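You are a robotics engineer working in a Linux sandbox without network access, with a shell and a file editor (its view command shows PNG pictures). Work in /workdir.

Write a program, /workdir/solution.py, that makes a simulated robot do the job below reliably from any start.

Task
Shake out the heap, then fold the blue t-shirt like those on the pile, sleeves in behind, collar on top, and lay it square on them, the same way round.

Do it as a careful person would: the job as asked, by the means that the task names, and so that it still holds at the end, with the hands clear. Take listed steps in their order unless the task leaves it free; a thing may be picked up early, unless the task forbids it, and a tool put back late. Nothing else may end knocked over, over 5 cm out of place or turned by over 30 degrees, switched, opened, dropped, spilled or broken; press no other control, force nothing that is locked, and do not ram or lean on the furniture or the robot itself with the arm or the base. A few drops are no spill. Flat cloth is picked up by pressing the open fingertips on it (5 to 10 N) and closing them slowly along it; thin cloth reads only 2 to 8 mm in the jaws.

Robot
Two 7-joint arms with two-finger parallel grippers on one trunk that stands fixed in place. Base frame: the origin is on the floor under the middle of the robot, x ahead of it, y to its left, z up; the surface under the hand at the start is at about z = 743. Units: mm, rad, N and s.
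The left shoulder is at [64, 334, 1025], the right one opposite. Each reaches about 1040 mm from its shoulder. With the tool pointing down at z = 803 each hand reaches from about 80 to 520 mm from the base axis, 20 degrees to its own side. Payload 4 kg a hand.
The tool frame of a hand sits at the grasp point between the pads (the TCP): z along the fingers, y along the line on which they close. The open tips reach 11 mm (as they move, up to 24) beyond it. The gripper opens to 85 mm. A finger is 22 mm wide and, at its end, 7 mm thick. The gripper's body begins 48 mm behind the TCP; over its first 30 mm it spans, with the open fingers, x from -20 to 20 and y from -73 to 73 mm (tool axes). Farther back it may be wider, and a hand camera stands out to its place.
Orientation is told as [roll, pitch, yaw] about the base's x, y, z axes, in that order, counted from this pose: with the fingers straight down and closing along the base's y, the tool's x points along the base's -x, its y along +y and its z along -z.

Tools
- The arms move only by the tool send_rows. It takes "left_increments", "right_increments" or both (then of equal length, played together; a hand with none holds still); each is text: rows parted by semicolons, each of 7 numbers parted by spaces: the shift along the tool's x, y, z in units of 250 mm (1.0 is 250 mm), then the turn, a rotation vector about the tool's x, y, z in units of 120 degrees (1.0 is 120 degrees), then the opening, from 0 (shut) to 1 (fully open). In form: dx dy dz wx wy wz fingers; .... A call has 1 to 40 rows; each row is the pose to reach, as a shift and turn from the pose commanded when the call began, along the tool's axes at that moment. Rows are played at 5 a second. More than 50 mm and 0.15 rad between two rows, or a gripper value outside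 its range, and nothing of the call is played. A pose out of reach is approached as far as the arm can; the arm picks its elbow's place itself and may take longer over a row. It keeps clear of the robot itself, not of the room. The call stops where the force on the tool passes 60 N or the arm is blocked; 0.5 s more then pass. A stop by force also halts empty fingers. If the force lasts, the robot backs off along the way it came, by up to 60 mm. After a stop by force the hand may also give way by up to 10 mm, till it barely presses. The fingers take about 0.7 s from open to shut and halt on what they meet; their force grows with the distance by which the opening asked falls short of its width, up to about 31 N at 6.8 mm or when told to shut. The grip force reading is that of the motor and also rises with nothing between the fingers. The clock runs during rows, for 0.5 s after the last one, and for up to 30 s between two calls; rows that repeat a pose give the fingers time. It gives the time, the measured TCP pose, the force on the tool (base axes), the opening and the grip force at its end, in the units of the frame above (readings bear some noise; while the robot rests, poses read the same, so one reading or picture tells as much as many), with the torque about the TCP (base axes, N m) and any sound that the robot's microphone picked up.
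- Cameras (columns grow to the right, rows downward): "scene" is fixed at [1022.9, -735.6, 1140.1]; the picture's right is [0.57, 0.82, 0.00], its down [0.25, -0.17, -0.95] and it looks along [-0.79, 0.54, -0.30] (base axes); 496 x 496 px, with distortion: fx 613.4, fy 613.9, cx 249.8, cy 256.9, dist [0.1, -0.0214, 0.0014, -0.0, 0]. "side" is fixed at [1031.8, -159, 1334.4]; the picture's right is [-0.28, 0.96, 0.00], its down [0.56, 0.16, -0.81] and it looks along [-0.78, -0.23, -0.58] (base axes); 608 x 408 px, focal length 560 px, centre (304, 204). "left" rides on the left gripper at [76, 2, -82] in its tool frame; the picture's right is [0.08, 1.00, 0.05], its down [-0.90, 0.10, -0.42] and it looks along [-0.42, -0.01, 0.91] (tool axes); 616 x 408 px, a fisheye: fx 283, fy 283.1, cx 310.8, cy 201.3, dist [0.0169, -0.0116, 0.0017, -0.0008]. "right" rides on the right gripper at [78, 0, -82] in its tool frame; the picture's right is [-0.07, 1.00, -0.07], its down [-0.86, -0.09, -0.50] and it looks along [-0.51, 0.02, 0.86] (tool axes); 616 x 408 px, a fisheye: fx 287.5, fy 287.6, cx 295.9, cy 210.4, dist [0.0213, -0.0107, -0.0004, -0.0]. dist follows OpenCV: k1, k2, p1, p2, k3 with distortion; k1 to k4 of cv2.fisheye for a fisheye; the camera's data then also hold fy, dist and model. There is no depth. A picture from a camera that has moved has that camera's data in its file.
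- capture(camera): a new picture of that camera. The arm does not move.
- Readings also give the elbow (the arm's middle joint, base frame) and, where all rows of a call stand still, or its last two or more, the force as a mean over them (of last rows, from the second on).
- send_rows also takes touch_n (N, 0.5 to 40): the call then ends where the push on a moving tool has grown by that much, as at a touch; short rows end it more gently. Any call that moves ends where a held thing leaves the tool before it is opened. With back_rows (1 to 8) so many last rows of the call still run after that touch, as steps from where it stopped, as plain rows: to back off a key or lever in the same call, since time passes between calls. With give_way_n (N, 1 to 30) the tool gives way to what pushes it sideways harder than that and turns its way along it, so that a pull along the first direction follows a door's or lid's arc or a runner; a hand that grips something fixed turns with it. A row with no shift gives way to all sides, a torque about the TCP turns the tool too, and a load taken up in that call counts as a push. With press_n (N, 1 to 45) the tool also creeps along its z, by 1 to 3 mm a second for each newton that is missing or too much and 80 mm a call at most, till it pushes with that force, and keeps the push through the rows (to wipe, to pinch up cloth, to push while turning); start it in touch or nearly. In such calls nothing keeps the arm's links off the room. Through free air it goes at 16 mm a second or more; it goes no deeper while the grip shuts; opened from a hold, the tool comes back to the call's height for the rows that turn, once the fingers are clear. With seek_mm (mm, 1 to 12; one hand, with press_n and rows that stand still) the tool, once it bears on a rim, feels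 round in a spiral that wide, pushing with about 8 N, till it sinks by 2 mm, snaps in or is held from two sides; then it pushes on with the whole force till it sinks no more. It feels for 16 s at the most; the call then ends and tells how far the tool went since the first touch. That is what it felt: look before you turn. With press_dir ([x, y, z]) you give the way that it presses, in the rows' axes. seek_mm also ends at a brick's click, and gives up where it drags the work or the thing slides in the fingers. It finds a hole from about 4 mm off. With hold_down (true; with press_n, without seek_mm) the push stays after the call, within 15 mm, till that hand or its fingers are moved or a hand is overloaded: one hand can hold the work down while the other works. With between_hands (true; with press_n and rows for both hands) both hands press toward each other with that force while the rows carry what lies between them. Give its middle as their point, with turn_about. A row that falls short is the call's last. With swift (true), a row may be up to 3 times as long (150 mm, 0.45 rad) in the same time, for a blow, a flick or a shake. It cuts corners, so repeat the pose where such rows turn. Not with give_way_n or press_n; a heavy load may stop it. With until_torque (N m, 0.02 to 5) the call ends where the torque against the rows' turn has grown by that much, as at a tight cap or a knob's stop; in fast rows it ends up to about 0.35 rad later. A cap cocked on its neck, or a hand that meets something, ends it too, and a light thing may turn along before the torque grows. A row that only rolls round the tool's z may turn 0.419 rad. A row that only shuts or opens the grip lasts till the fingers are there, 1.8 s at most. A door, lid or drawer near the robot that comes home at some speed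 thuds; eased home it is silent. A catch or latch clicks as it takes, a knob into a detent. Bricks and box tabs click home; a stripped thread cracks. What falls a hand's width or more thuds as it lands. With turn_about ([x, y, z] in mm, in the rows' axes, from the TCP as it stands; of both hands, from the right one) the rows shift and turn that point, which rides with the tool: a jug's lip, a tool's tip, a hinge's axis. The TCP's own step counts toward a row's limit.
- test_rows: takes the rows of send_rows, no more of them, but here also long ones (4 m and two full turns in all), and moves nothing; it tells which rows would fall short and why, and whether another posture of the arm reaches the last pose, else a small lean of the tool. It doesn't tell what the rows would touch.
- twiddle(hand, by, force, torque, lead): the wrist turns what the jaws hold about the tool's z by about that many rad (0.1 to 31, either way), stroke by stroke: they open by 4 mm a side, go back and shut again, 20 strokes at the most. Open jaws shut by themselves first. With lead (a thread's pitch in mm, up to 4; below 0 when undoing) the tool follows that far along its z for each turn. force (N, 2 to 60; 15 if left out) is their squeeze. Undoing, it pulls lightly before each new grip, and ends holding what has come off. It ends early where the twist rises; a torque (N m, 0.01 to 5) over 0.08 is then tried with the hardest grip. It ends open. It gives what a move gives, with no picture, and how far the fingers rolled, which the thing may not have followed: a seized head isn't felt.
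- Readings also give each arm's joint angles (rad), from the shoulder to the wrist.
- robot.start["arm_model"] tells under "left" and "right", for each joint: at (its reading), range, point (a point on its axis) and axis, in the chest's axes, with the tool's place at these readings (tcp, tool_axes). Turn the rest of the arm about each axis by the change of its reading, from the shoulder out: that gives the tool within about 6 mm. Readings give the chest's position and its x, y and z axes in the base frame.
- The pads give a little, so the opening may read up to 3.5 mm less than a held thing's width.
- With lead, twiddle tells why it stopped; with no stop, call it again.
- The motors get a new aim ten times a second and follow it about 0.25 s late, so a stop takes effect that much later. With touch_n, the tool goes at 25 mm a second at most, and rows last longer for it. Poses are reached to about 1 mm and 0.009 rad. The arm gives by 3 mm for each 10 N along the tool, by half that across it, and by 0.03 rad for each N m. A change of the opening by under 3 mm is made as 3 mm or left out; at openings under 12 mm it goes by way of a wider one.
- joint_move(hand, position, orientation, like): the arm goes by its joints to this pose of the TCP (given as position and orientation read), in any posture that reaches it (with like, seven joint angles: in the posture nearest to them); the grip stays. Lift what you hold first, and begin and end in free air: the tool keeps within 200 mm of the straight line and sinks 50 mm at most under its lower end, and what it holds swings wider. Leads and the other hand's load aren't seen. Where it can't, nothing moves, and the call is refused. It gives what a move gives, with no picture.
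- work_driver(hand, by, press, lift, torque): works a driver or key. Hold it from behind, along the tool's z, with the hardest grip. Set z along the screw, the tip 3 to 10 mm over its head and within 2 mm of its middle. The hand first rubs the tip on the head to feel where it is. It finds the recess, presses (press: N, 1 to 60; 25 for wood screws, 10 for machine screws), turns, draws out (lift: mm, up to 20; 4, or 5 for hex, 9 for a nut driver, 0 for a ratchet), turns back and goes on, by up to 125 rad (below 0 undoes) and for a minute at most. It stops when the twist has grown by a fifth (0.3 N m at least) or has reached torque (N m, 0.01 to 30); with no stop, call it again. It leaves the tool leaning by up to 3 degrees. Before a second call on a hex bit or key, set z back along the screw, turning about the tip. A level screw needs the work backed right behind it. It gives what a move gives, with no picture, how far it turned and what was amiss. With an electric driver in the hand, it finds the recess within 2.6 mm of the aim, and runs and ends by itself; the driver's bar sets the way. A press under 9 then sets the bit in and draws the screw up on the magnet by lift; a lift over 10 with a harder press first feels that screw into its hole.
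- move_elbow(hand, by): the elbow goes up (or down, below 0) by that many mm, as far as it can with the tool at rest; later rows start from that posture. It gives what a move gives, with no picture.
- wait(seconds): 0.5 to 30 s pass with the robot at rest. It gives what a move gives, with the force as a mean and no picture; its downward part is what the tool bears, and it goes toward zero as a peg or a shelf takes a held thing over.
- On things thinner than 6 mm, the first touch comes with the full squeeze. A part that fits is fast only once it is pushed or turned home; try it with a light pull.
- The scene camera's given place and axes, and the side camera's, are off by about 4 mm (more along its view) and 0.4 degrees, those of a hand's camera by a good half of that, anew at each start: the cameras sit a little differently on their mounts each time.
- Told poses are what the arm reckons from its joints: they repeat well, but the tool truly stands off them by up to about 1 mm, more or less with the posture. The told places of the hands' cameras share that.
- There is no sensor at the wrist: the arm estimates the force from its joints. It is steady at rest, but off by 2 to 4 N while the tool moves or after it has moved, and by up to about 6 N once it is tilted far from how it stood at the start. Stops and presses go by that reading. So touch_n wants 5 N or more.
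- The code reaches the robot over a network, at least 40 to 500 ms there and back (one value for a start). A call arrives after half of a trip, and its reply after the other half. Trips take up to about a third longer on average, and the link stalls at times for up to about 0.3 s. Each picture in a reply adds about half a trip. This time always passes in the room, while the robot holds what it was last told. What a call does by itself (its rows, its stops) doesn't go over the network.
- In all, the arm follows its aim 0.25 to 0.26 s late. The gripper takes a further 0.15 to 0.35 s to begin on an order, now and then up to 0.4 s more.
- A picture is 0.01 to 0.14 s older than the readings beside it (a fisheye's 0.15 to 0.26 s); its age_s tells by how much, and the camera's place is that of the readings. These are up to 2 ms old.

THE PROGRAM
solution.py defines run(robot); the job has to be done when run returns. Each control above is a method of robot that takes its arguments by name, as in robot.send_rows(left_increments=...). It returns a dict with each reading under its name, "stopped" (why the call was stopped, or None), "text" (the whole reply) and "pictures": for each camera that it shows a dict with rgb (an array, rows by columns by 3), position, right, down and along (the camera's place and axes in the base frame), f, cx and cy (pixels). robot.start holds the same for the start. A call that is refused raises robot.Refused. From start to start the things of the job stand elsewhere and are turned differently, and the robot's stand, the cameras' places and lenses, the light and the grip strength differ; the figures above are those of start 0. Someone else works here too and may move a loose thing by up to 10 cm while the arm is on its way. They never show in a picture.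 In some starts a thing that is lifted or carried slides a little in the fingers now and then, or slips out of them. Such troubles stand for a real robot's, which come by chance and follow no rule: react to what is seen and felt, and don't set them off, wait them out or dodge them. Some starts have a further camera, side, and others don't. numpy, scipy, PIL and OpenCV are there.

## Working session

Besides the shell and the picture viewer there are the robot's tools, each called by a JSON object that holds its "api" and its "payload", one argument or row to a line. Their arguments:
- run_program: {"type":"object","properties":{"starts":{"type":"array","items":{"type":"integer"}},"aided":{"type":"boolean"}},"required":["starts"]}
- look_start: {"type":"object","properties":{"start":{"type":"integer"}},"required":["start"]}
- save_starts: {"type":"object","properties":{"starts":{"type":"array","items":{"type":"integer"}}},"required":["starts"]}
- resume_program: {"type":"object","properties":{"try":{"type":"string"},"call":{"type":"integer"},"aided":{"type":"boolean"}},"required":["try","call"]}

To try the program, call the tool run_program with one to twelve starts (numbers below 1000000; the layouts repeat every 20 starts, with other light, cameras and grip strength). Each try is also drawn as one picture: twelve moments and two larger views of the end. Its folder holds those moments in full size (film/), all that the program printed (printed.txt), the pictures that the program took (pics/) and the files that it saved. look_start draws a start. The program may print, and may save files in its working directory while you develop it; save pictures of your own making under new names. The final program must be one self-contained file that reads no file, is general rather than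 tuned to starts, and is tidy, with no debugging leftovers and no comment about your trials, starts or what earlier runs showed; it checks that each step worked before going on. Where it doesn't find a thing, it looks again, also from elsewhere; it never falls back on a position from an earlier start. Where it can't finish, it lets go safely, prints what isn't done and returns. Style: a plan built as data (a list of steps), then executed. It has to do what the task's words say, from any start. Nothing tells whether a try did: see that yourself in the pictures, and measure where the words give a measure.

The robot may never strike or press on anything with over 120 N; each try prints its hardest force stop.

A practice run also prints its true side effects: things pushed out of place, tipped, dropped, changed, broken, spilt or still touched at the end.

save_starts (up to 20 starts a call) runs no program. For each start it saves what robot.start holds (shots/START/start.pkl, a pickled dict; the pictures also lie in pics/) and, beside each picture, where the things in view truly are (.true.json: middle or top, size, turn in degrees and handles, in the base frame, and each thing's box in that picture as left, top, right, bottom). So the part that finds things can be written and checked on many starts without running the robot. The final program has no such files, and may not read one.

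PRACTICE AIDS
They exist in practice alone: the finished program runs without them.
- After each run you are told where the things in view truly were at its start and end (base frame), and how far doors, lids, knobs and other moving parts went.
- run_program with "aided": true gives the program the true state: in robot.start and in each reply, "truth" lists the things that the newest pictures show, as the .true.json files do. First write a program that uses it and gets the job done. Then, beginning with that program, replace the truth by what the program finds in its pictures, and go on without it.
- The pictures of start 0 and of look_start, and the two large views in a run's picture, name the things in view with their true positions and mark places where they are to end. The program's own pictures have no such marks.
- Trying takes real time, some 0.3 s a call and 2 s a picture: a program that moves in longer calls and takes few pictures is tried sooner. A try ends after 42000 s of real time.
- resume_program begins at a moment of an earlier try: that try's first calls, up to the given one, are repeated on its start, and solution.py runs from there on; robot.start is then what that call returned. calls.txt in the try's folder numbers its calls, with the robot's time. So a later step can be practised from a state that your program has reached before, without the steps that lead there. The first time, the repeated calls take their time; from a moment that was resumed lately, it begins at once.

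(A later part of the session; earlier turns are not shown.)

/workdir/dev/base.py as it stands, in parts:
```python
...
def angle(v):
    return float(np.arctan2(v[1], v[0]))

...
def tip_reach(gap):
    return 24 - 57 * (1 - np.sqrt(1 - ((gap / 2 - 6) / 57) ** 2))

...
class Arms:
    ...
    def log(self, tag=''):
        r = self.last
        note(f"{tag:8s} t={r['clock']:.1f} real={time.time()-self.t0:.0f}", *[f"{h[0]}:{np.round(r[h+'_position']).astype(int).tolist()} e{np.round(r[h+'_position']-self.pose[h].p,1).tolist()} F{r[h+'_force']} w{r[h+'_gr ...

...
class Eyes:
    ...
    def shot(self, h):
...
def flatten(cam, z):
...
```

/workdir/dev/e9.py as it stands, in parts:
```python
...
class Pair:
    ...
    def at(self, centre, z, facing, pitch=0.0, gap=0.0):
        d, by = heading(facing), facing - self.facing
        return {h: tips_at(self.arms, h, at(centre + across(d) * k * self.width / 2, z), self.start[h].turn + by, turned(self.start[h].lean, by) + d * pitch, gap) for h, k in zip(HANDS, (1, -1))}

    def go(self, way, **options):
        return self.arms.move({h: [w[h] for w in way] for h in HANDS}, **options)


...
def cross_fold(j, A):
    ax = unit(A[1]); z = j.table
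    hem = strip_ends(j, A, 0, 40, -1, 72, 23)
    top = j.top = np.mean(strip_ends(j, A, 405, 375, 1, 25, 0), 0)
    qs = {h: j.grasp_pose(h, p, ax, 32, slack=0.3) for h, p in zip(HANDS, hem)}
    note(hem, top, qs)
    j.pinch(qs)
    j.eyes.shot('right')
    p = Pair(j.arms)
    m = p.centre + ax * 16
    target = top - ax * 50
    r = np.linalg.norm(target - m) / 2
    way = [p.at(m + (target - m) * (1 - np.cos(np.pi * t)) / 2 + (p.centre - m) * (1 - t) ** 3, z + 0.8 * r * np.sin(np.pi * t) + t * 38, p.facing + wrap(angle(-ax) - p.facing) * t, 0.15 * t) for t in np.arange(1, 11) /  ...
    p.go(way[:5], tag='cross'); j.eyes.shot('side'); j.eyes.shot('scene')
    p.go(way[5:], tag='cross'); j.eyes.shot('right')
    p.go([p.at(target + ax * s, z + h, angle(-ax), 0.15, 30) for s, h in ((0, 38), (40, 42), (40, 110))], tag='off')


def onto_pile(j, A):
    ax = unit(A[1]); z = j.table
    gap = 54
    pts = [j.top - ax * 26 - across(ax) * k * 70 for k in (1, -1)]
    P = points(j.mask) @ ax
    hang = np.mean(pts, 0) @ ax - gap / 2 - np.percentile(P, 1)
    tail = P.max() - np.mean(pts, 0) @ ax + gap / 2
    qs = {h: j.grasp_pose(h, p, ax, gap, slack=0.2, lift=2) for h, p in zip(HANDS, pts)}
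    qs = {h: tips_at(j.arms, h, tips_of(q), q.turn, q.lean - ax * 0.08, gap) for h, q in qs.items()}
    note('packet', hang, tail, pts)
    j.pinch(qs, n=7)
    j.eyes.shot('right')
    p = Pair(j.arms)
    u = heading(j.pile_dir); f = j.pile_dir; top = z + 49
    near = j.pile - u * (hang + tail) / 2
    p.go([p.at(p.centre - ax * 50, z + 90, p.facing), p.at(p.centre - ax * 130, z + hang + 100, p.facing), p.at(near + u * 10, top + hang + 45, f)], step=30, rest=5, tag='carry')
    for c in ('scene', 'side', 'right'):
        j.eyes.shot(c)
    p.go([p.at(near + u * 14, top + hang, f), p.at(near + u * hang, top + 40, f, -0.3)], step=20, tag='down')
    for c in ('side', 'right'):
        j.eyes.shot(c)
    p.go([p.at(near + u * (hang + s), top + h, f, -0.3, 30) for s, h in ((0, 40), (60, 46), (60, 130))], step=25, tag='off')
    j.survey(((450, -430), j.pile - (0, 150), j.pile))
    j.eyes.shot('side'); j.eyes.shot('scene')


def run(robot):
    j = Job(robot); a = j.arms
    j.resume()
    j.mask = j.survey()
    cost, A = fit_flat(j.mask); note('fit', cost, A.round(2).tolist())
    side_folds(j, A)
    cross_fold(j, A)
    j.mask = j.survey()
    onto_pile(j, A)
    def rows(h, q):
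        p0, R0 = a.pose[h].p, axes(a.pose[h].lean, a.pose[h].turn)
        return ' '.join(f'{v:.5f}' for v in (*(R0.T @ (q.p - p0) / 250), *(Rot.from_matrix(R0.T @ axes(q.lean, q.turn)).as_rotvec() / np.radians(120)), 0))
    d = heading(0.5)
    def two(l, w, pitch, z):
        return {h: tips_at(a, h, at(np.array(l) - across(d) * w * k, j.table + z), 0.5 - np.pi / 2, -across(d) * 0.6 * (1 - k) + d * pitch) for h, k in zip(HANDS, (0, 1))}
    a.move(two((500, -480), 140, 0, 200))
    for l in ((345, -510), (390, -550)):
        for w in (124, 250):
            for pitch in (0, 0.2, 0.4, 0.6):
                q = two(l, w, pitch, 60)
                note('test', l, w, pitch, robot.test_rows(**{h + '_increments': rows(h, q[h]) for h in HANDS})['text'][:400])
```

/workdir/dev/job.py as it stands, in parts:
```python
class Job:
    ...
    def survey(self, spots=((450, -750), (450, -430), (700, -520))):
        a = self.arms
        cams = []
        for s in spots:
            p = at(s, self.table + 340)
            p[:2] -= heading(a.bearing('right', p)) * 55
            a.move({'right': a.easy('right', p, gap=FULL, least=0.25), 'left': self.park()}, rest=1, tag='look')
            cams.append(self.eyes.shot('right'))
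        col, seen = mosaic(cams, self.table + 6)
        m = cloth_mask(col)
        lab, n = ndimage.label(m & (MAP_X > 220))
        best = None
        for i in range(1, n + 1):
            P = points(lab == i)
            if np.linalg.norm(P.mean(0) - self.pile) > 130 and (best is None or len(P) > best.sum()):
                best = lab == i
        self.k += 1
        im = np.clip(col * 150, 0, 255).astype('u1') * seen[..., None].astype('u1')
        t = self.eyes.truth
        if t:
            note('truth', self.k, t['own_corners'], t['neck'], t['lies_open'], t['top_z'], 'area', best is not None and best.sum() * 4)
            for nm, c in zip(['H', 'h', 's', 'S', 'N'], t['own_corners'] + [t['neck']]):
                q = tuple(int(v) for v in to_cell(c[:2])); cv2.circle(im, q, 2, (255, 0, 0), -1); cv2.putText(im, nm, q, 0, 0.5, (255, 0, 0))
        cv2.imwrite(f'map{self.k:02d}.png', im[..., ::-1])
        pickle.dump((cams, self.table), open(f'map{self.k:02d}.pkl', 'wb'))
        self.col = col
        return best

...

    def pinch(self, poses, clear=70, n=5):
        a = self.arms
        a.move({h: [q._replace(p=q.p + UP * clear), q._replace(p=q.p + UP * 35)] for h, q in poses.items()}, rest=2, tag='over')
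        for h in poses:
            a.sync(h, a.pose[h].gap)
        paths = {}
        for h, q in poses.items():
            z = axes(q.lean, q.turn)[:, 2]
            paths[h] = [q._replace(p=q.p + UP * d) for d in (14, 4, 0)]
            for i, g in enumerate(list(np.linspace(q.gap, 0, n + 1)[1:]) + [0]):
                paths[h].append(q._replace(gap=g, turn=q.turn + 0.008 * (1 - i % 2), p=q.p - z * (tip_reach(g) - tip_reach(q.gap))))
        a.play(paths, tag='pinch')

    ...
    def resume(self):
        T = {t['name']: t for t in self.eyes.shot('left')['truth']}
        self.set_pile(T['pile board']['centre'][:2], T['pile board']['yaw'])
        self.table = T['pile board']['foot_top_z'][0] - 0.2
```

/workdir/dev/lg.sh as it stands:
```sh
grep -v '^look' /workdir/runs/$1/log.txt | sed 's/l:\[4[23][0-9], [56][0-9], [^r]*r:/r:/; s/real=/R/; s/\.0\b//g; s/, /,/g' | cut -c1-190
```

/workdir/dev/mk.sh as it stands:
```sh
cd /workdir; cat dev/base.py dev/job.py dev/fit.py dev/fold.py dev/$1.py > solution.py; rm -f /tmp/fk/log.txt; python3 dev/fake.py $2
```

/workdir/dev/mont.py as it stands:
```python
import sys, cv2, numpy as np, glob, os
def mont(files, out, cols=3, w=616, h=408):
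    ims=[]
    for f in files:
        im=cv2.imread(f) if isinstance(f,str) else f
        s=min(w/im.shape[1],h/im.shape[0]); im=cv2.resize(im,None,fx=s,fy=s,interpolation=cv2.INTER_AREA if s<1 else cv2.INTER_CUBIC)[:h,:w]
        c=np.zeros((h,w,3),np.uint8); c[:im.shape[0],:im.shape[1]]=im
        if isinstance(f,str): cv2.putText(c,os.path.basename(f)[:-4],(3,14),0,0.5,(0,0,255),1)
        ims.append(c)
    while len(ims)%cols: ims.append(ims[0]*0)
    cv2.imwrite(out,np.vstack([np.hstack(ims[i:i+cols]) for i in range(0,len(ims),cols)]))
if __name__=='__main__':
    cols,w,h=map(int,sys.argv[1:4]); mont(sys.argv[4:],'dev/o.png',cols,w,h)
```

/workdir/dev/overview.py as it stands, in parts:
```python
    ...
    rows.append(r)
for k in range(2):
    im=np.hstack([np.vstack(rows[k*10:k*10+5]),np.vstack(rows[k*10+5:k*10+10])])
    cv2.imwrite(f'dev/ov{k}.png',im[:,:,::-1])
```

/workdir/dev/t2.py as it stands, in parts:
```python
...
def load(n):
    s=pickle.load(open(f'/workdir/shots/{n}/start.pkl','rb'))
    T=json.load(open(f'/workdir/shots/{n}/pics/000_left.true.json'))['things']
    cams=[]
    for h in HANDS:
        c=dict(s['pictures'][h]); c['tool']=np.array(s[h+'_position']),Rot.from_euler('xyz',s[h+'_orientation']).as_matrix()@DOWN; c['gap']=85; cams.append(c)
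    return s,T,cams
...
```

```bash
cd /workdir; sh dev/lg.sh 014_start11 | grep '^pinch\|^strip\|^packet\|off by\|^over [0-9]\|^carry' | cut -c1-150; grep ^test runs/014_start11/log.txt | cut -c1-230; python3 dev/uv.py =runs/014_start11/map01.pkl $(ls runs/014_start11/map*.pkl | sed '1d;$d'); cp dev/o.png /tmp/a.png;  F=$(ls runs/014_start11/pics/*png | tail -10); set -- $F; python3 dev/mont.py 3 520 350 $1 $2 $5 $7 $9 ${10}; cat > dev/vs.py <<'EOF'
import cv2,numpy as np
r=[cv2.imread('/tmp/a.png'),cv2.imread('/workdir/dev/o.png')]; W=max(i.shape[1] for i in r)
cv2.imwrite('/workdir/dev/o.png',np.vstack([np.pad(i,((0,0),(0,W-i.shape[1]),(0,0))) for i in r]))
EOF
python3 dev/vs.py
```

```text
pinch    t=253.5 R25 r:[418,-394,766] e[1.2,-0.8,3.5] F[0.5,-1.3,7.8] w3.5 
over 11.17981399464621
pinch    t=274.5 R97 r:[585,-762,765] e[0.7,-0.6,2.5] F[1.7,-1,5.4] w3.5 
over 60.93404854600956
pinch    t=294.5 R162 r:[765,-599,766] e[0,0.1,2.4] F[0.6,0,4.2] w2.4 
strip 0 187.03891817475028
strip 405 190.09561853462208
pinch    t=312.8 R224 l:[706,-371,768] e[0.7,-1.8,5] F[-0.6,0.9,3.4] w3.5 r:[762,-520,766] e[0.8,0.7,3.6] F[0.2,-2.3,6.2] w2.1 
   off by left 68 [1.415,1.426,-0.049,0.525,1.126,0.672,-1.304] clock: 324.6 left_position: [353.9,-538.4,794.5] left_orientation: [-0.181,0.958,2.206
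   off by right 68 [-0.627,0.728,0.387,1.721,-0.599,0.757,0.335] clock: 324.6 left_position: [353.9,-538.4,794.5] left_orientation: [-0.181,0.958,2.20
packet 163.67067723980404 48.918875216496005 [array([ 375.09514131,-551.43304118]),array([ 433.93082108,-678.46989719])]
pinch    t=343 R393 l:[368,-539,771] e[1.6,-1.6,6.4] F[-0.8,-0.3,5.1] w6.3 r:[432,-680,768] e[0.2,-0.8,3.9] F[1.8,0.8,7.8] w3.8 
carry    t=350.1 R472 l:[488,-49,1013] e[0.3,-0.4,-0.4] F[-2,-0.6,-1.9] w5.9 r:[466,-203,1018] e[0.3,0.9,-2.3] F[0.8,-2,-0.1] w3.8 
test (345, -510) 124 0 every row is in reach
test (345, -510) 124 0.2 every row is in reach
test (345, -510) 124 0.4 left hand would fall short: row 1 (row 1: the arm would meet the other arm; short by 12.0 mm and 0.017 rad; no clear posture reaches the last pose from here; it does with the tool turned by [-0.192, 0.035,
test (345, -510) 124 0.6 left hand would fall short: row 1 (row 1: the arm would meet the other arm; short by 61.0 mm and 0.14 rad; no clear posture reaches the last pose from here; it does with the tool turned by [-0.297, 0.035, 
test (345, -510) 250 0 every row is in reach
test (345, -510) 250 0.2 every row is in reach
test (345, -510) 250 0.4 left hand would fall short: row 1 (row 1: the arm would meet the other arm; short by 20.0 mm and 0.035 rad; no clear posture reaches the last pose from here; it does with the tool turned by [-0.192, 0.035,
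test (345, -510) 250 0.6 left hand would fall short: row 1 (row 1: the arm would meet the other arm; short by 58.0 mm and 0.14 rad; no clear posture reaches the last pose from here; it does with the tool turned by [-0.297, 0.035, 
test (390, -550) 124 0 every row is in reach
test (390, -550) 124 0.2 every row is in reach
test (390, -550) 124 0.4 every row is in reach
test (390, -550) 124 0.6 left hand would fall short: row 1 (row 1: the arm would meet the other arm; short by 20.0 mm and 0.052 rad; no clear posture reaches the last pose from here; it does with the tool turned by [-0.122, -0.017
test (390, -550) 250 0 every row is in reach
test (390, -550) 250 0.2 every row is in reach
test (390, -550) 250 0.4 every row is in reach
test (390, -550) 250 0.6 left hand would fall short: row 1 (row 1: the arm would meet the other arm; short by 20.0 mm and 0.052 rad; no clear posture reaches the last pose from here; it does with the tool turned by [-0.122, -0.017
```

View /workdir/dev/o.png

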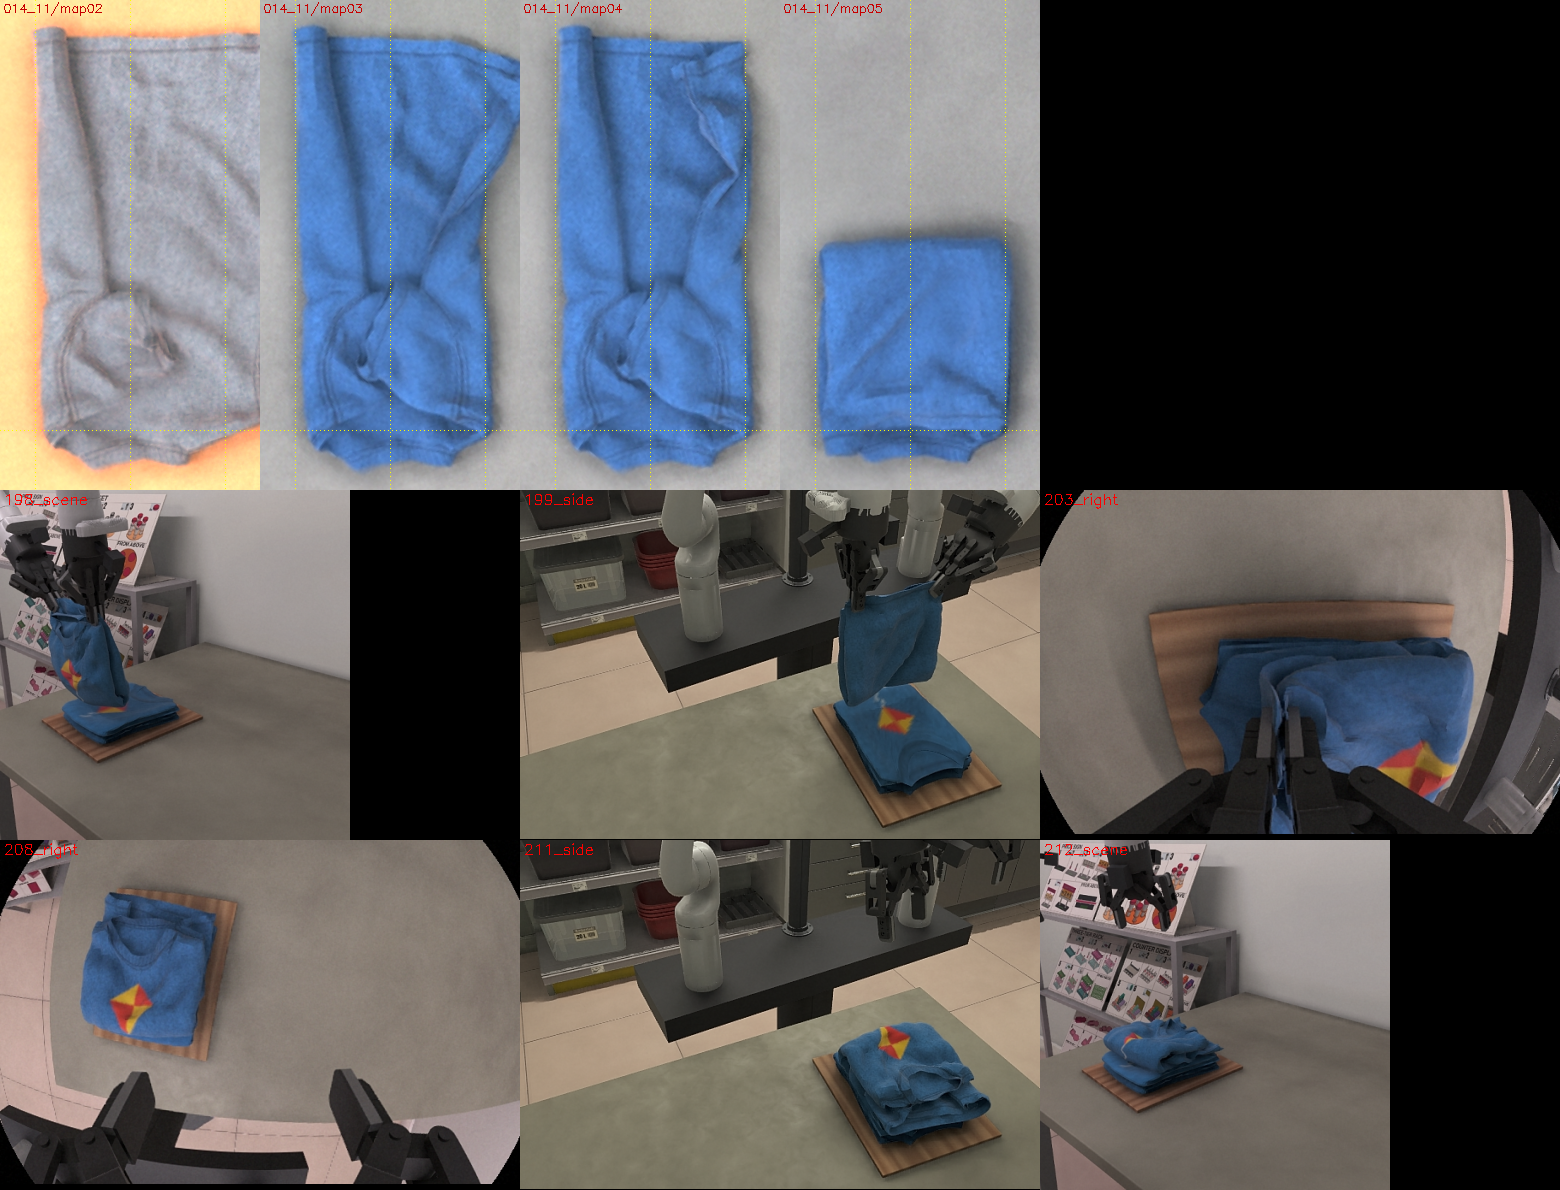

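```bash
cd /workdir; python3 - <<'EOF'
import cv2,numpy as np
p='runs/014_start11/pics/'
def c(f,x,y,w,h): return cv2.resize(cv2.imread(p+f)[y:y+h,x:x+w],(int(w*400/h),400),interpolation=cv2.INTER_CUBIC)
import glob,os
print([os.path.basename(f) for f in sorted(glob.glob(p+'*png'))[-12:]])
cv2.imwrite('dev/o.png',np.hstack([c('196_right.png',180,130,240,230),c('208_right.png',70,30,220,230),c('211_side.png',350,200,200,190),c('212_scene.png',50,230,200,160)]))
EOF
```

```text
['193_right.png', '196_right.png', '198_scene.png', '199_side.png', '200_right.png', '202_side.png', '203_right.png', '206_right.png', '208_right.png', '210_right.png', '211_side.png', '212_scene.png']
```

View /workdir/dev/o.png

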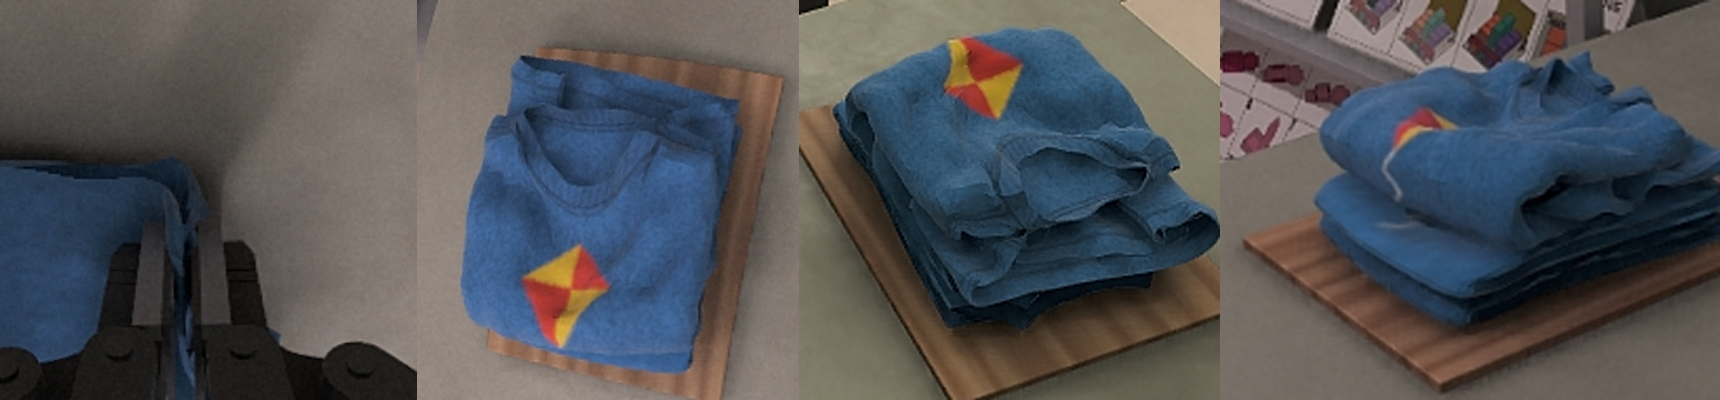

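```bash
cd /workdir; grep '^truth\|^fit' runs/014_start11/log.txt | cut -c1-200 | tail -6; grep -n ' 29[4-9]\.\| 30[0-9]\.' runs/014_start11/calls.txt | head -5; python3 - <<'EOF'
s=open('dev/job.py').read()
s=s.replace("def pinch(self, poses, clear=70, n=5):","def pinch(self, poses, clear=70, n=5, toward=(0, 0)):")
s=s.replace("p=q.p - z * (tip_reach(g) - tip_reach(q.gap))))","p=q.p - z * (tip_reach(g) - tip_reach(q.gap)) + at(toward, 0) * (q.gap - g) / 2))")
open('dev/job.py','w').write(s)
s=open('dev/e9.py').read()
s=s[:s.index('def run')]
s=s.replace("0.15 * t) for t in","0) for t in").replace("angle(-ax), 0.15, 30) for s, h in ((0, 38), (40, 42), (40, 110))","angle(-ax), 0, 40) for s, h in ((0, 38), (10, 100))")
s=s.replace("target = top - ax * 50","target = top - ax * 58").replace("j.top - ax * 26","j.top - ax * 29").replace("j.pinch(qs, n=7)","j.pinch(qs, n=7, toward=-ax)")
s=s.replace("    j.survey(((450, -430), j.pile - (0, 150), j.pile))\n    j.eyes.shot('side'); j.eyes.shot('scene')","""    for k in range(2):
        j.survey((j.pile - (0, 150), j.pile))
        j.eyes.shot('side'); j.eyes.shot('scene')
        if k == 0:
            p.go([p.at(j.pile + u * s, top + h, f, 0, 0) for s, h in ((30, 120), (30, 50))], tag='to')
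            p.go([p.at(j.pile + u * s, top + h, f, 0, 0) for s, h in ((40, 16), (80, 12))], step=15, tag='stroke')
            p.go([p.at(j.pile + u * s, top + h, f, 0, 0) for s, h in ((100, 40), (100, 120))], tag='off')""")
import re
A=[l for l in open('runs/014_start11/log.txt') if l.startswith('fit')][0].split(' ',2)[2].strip()
s+=f'''def run(robot):
    j = Job(robot); a = j.arms
    j.resume()
    j.mask = j.survey()
    A = np.array({A})
    cross_fold(j, A)
    j.mask = j.survey()
    onto_pile(j, A)
'''
open('dev/e10.py','w').write(s)
EOF
sh dev/mk.sh e10 runs/014_start11/map04.pkl 2>&1 | tail -1
```

```text
fit 2.901436459549013 [[-0.43, 0.93], [-0.88, -0.41], [761.42, -440.33]]
truth 2 [[722.0, -372.0, 745.0], [818.0, -576.0, 751.0], [575.0, -791.0, 750.0], [472.0, -615.0, 757.0]] [381.0, -622.0, 748.0] 0.72 771.0 area 107224
truth 3 [[723.0, -374.0, 745.0], [788.0, -593.0, 751.0], [441.0, -555.0, 764.0], [473.0, -617.0, 755.0]] [382.0, -625.0, 745.0] 0.55 773.0 area 80848
truth 4 [[726.0, -377.0, 745.0], [741.0, -488.0, 763.0], [442.0, -555.0, 763.0], [474.0, -617.0, 755.0]] [382.0, -625.0, 745.0] 0.52 781.0 area 77332
truth 5 [[368.0, -559.0, 768.0], [426.0, -657.0, 757.0], [445.0, -549.0, 754.0], [477.0, -614.0, 752.0]] [384.0, -619.0, 748.0] 0.28 781.0 area 39784
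truth 6 [[683.0, -118.0, 801.0], [647.0, -200.0, 806.0], [543.0, -130.0, 803.0], [548.0, -177.0, 804.0]] [651.0, -147.0, 811.0] 0.27 842.0 area False
130:130 294.5 s send_rows
131:131 296.4 s send_rows
132:132 296.6 s capture
133:133 297.9 s send_rows
134:134 300.9 s send_rows
```

{"api": "resume_program", "payload": {
  "try": "014_start11",
  "call": 134,
  "aided": true
}}

```text
start 11: the program ran to its end; ended at 379 s after 48 calls; force stops 0; side effects: none; picture: runs/015_start11/film.png
truly, at the start (base frame, mm): blue t-shirt middle [538.0, -435.0, 767.0], its own corners (two of the hem, then the upper outer ends) [[473.0, -428.0, 741.0], [516.0, -509.0, 741.0], [550.0, -530.0, 740.0], [481.0, -361.0, 740.0]], the middle of its top edge [640.0, -439.0, 741.0], 20% lying open; folded blue t-shirt middle [568.0, -150.0, 778.0], turned -97.0 degrees; folded blue t-shirt middle [576.0, -153.0, 757.0], turned -99.0 degrees; pile board middle [573.0, -148.0, 743.0], turned -98.0 degrees
truly, at the end (base frame, mm): blue t-shirt middle [587.0, -147.0, 803.0], its own corners (two of the hem, then the upper outer ends) [[684.0, -123.0, 794.0], [662.0, -215.0, 798.0], [575.0, -122.0, 801.0], [566.0, -165.0, 807.0]], the middle of its top edge [692.0, -156.0, 791.0], 27% lying open; folded blue t-shirt middle [568.0, -150.0, 778.0], turned -97.0 degrees; folded blue t-shirt middle [576.0, -153.0, 757.0], turned -99.0 degrees; pile board middle [573.0, -148.0, 743.0], turned -98.0 degrees
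```

```bash
cd /workdir; R=015_start11; sh dev/lg.sh $R | grep '^pinch\|^truth\|^packet\|off by\|^stroke\|^carry' | cut -c1-150; cat > dev/crop.py <<'EOF'
"""crop.py run x y z radius files-suffixes... : crops the pictures round a world point"""
import sys,json,glob,cv2,numpy as np
sys.path.insert(0,'/workdir/dev')
from mont import mont
P=np.array(sys.argv[1:4],float); r=float(sys.argv[4]); ims=[]
for f in sys.argv[5:]:
    name=f[:-4].split('_')[-1]
    import os
    j=f[:-4]+'.json'
    c=json.load(open(j if os.path.exists(j) else f"shots/{int(f.split('start')[1].split('/')[0])%20}/pics/000_{name}.json"))
    p=P-c['position']; x,y,z=p@c['right'],p@c['down'],p@c['along']; q=np.hypot(x,y); s=np.arctan2(q,z)/q if name in('left','right') else 1/z
    u,v,w=int(c['cx']+c['f']*x*s),int(c['cy']+c['f']*y*s),int(c['f']*r/np.linalg.norm(p))
    ims.append(np.pad(cv2.imread(f),((w,w),(w,w),(0,0)))[v:v+2*w,u:u+2*w])
mont(ims,'/workdir/dev/o.png',min(5,len(ims)),330,330)
EOF
python3 dev/crop.py 480 -570 760 150 $(ls runs/$R/pics/*right.png | tail -9 | head -1); cp dev/o.png /tmp/a.png; set -- $(ls runs/$R/pics/*png | tail -8); python3 dev/crop.py 570 -150 805 160 $1 $3 $4 $5 $7; python3 dev/vs.py
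```

```text
truth 1 [[726,-377,745],[741,-488,763],[442,-555,763],[474,-617,755]] [382,-625,745] 0.52 781 area 77348
pinch    t=314.7 R54 l:[706,-372,768] e[0.9,-2.1,5.4] F[-2.7,-0.2,4.4] w3.1 r:[762,-521,766] e[0.6,-0.3,3.7] F[1.3,-1.2,4.3] w2.4 
truth 2 [[373,-553,773],[430,-657,762],[448,-548,756],[478,-614,752]] [384,-619,748] 0.28 782 area 40456
packet 162.65769561675503 52.14675483744024 [array([ 377.5995257 ,-549.79146253]),array([ 436.72453376,-676.69391886])]
pinch    t=342 R198 l:[392,-528,773] e[-1.6,-3.3,7.4] F[-3.3,-1.7,4.2] w5.9 r:[459,-667,769] e[-0.2,-1.3,4.6] F[-1.2,-0.6,7.7] w8 
carry    t=349.8 R287 l:[487,-50,1016] e[0.4,-1.5,3] F[-0.3,-0.7,-1] w5.6 r:[466,-203,1019] e[0.9,0.3,-0.4] F[1.8,-1.8,0.8] w4.9 
truth 3 [[678,-123,796],[653,-210,806],[562,-120,797],[543,-162,809]] [659,-155,804] 0.28 838 area False
stroke   t=369.4 R394 l:[663,-75,821] e[0.4,-1.4,4.4] F[-2.6,0,2.7] w0 r:[642,-229,823] e[1.4,-0.7,-0.3] F[-0.3,-0.7,0.2] w0 
truth 4 [[684,-123,794],[662,-215,798],[575,-122,801],[566,-165,807]] [692,-156,791] 0.27 833 area False
```

View /workdir/dev/o.png

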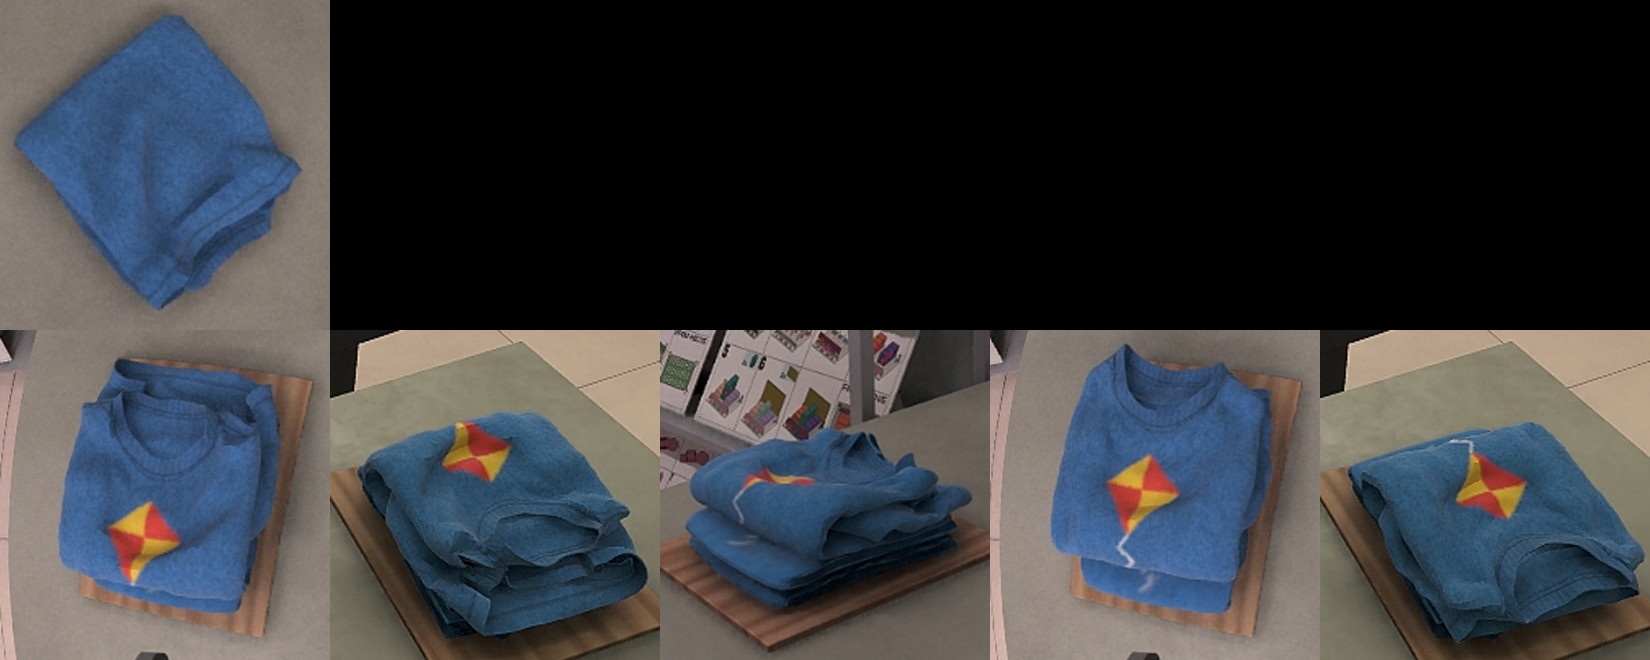

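```bash
cd /workdir; cat > dev/t4.py <<'EOF'
import sys,pickle; sys.path.insert(0,'/workdir/dev')
import base
from base import *
from mont import mont
X0,Y0=base.MAP_X,base.MAP_Y
def fine(f,r=270):
    cams,table=pickle.load(open(f,'rb'))[:2]
    t=[t for t in cams[-1]['truth'] if t['name']=='blue t-shirt'][0]
    C=np.array(t['corners'])[:,:2]; cx,cy=(C.min(0)+C.max(0))/2
    base.MAP_X,base.MAP_Y=np.meshgrid(np.arange(cx+r,cx-r,-1.),np.arange(cy+r,cy-r,-1.),indexing='ij')
    fl=[flatten(c,table+6) for c in cams]
    k=np.argmax([s*st for _,s,st in fl],0)
    im=np.choose(k[...,None],[f[0] for f in fl])
    im=np.clip(im*(150/np.percentile(im[...,1],60)),0,255).astype('u1')[...,::-1].copy()
    for nm,c in zip('HhsSN',t['own_corners']+[t['neck']]):
        q=(int(cy+r-c[1]),int(cx+r-c[0])); cv2.circle(im,q,2,(0,0,255),-1); cv2.putText(im,nm,q,0,0.7,(0,0,255),2)
    cv2.putText(im,f[5:-4].replace('start',''),(3,16),0,0.6,(0,0,200),1)
    return im
if __name__=='__main__':
    w=int(sys.argv[2]); mont([fine(f) for f in sys.argv[3:]],'/workdir/dev/o.png',int(sys.argv[1]),w,w)
EOF
python3 dev/t4.py 4 440 runs/006_*/map03.pkl
```

```text
(no output)
```

View /workdir/dev/o.png

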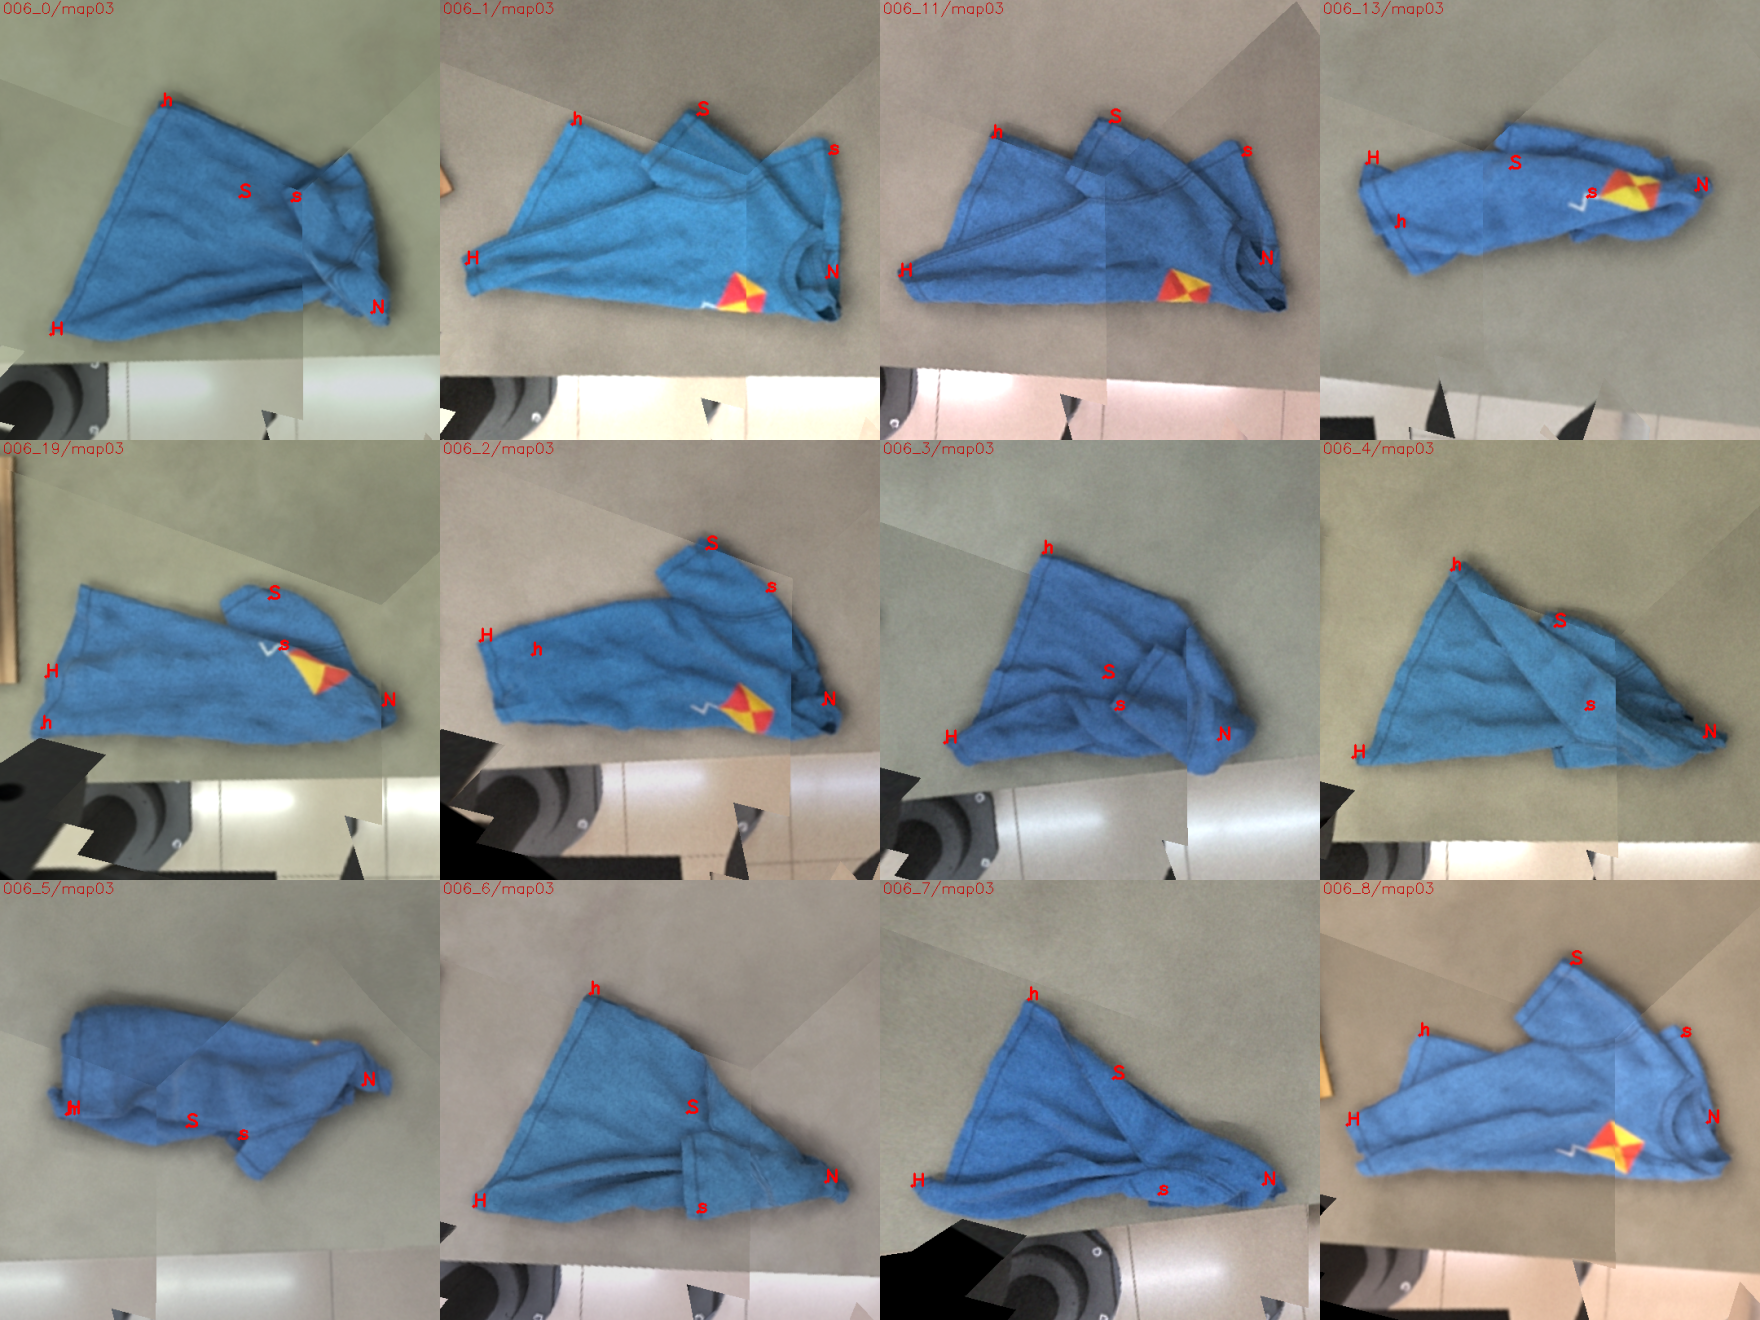

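```bash
cd /workdir; python3 dev/t4.py 6 290 runs/006_*/map04.pkl runs/006_*/map05.pkl
```

```text
(no output)
```

View /workdir/dev/o.png

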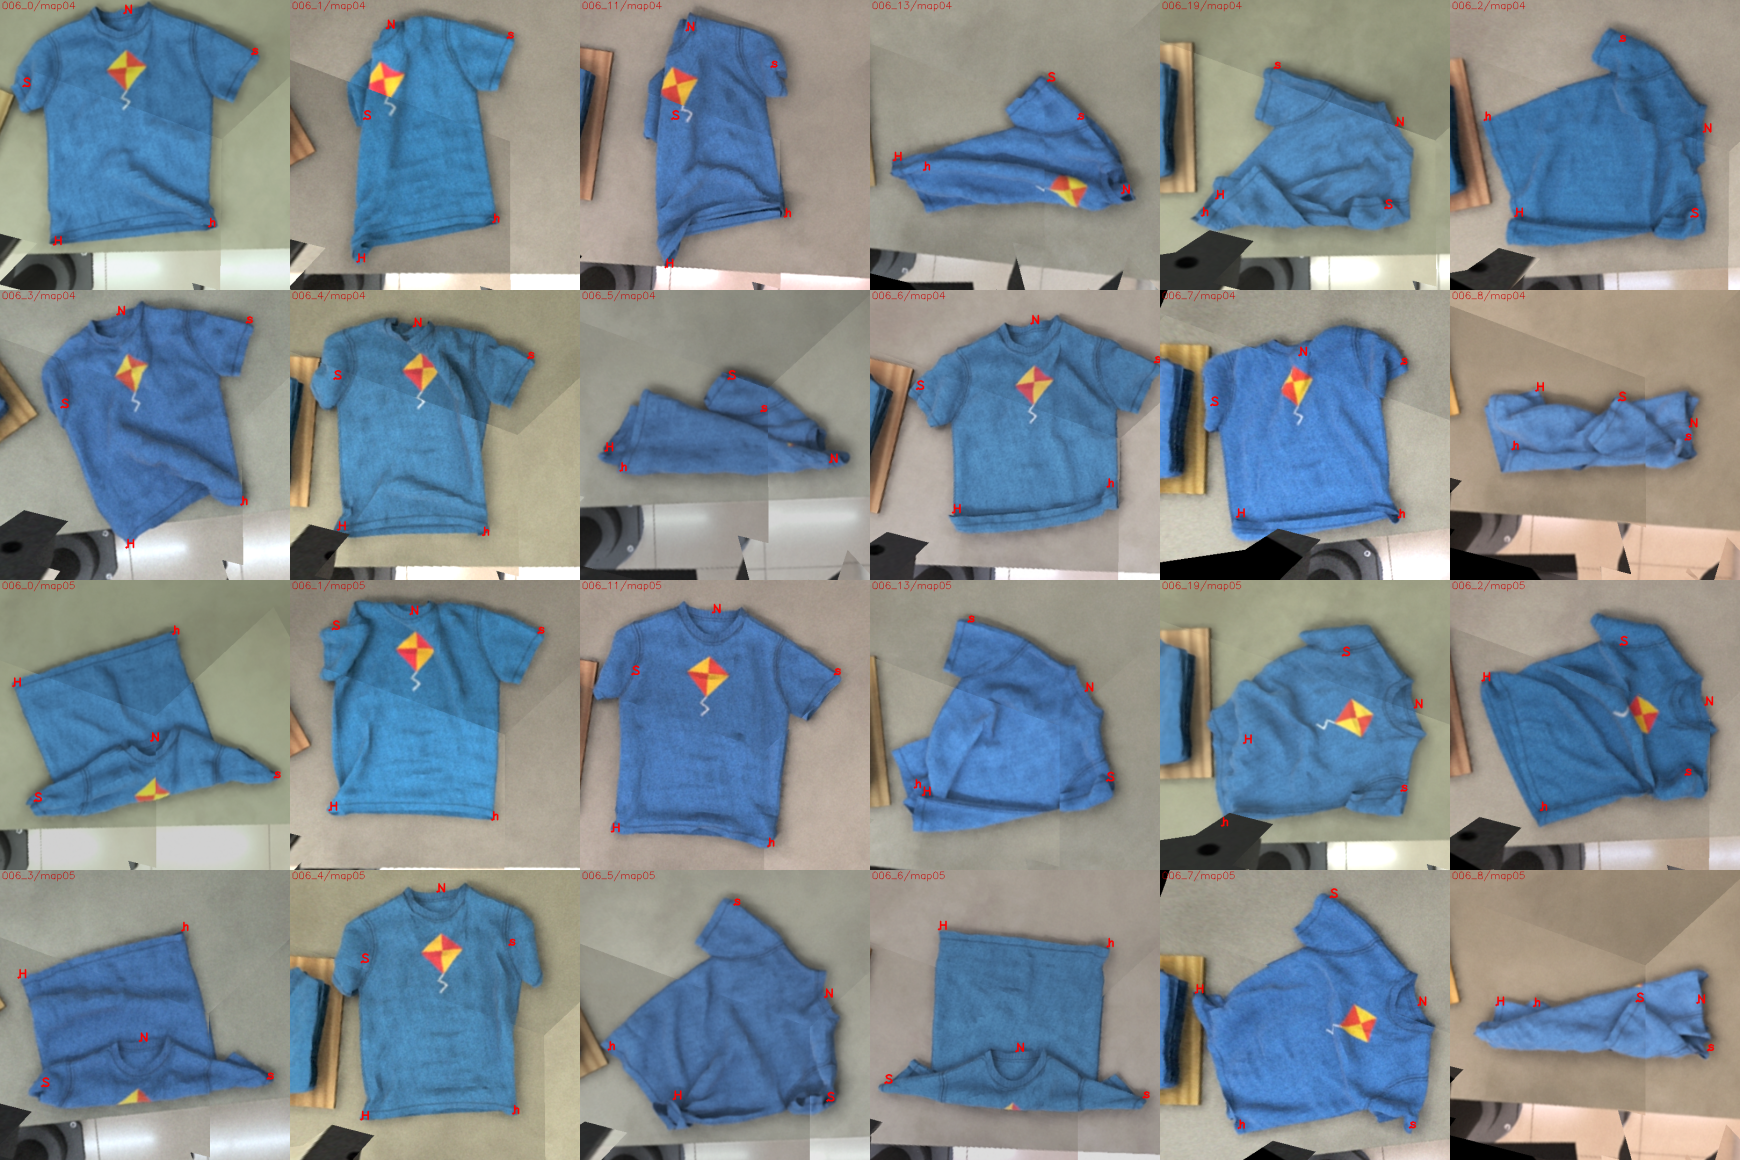

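```bash
cd /workdir; python3 dev/t4.py 6 290 runs/006_*/map02.pkl
```

```text
(no output)
```

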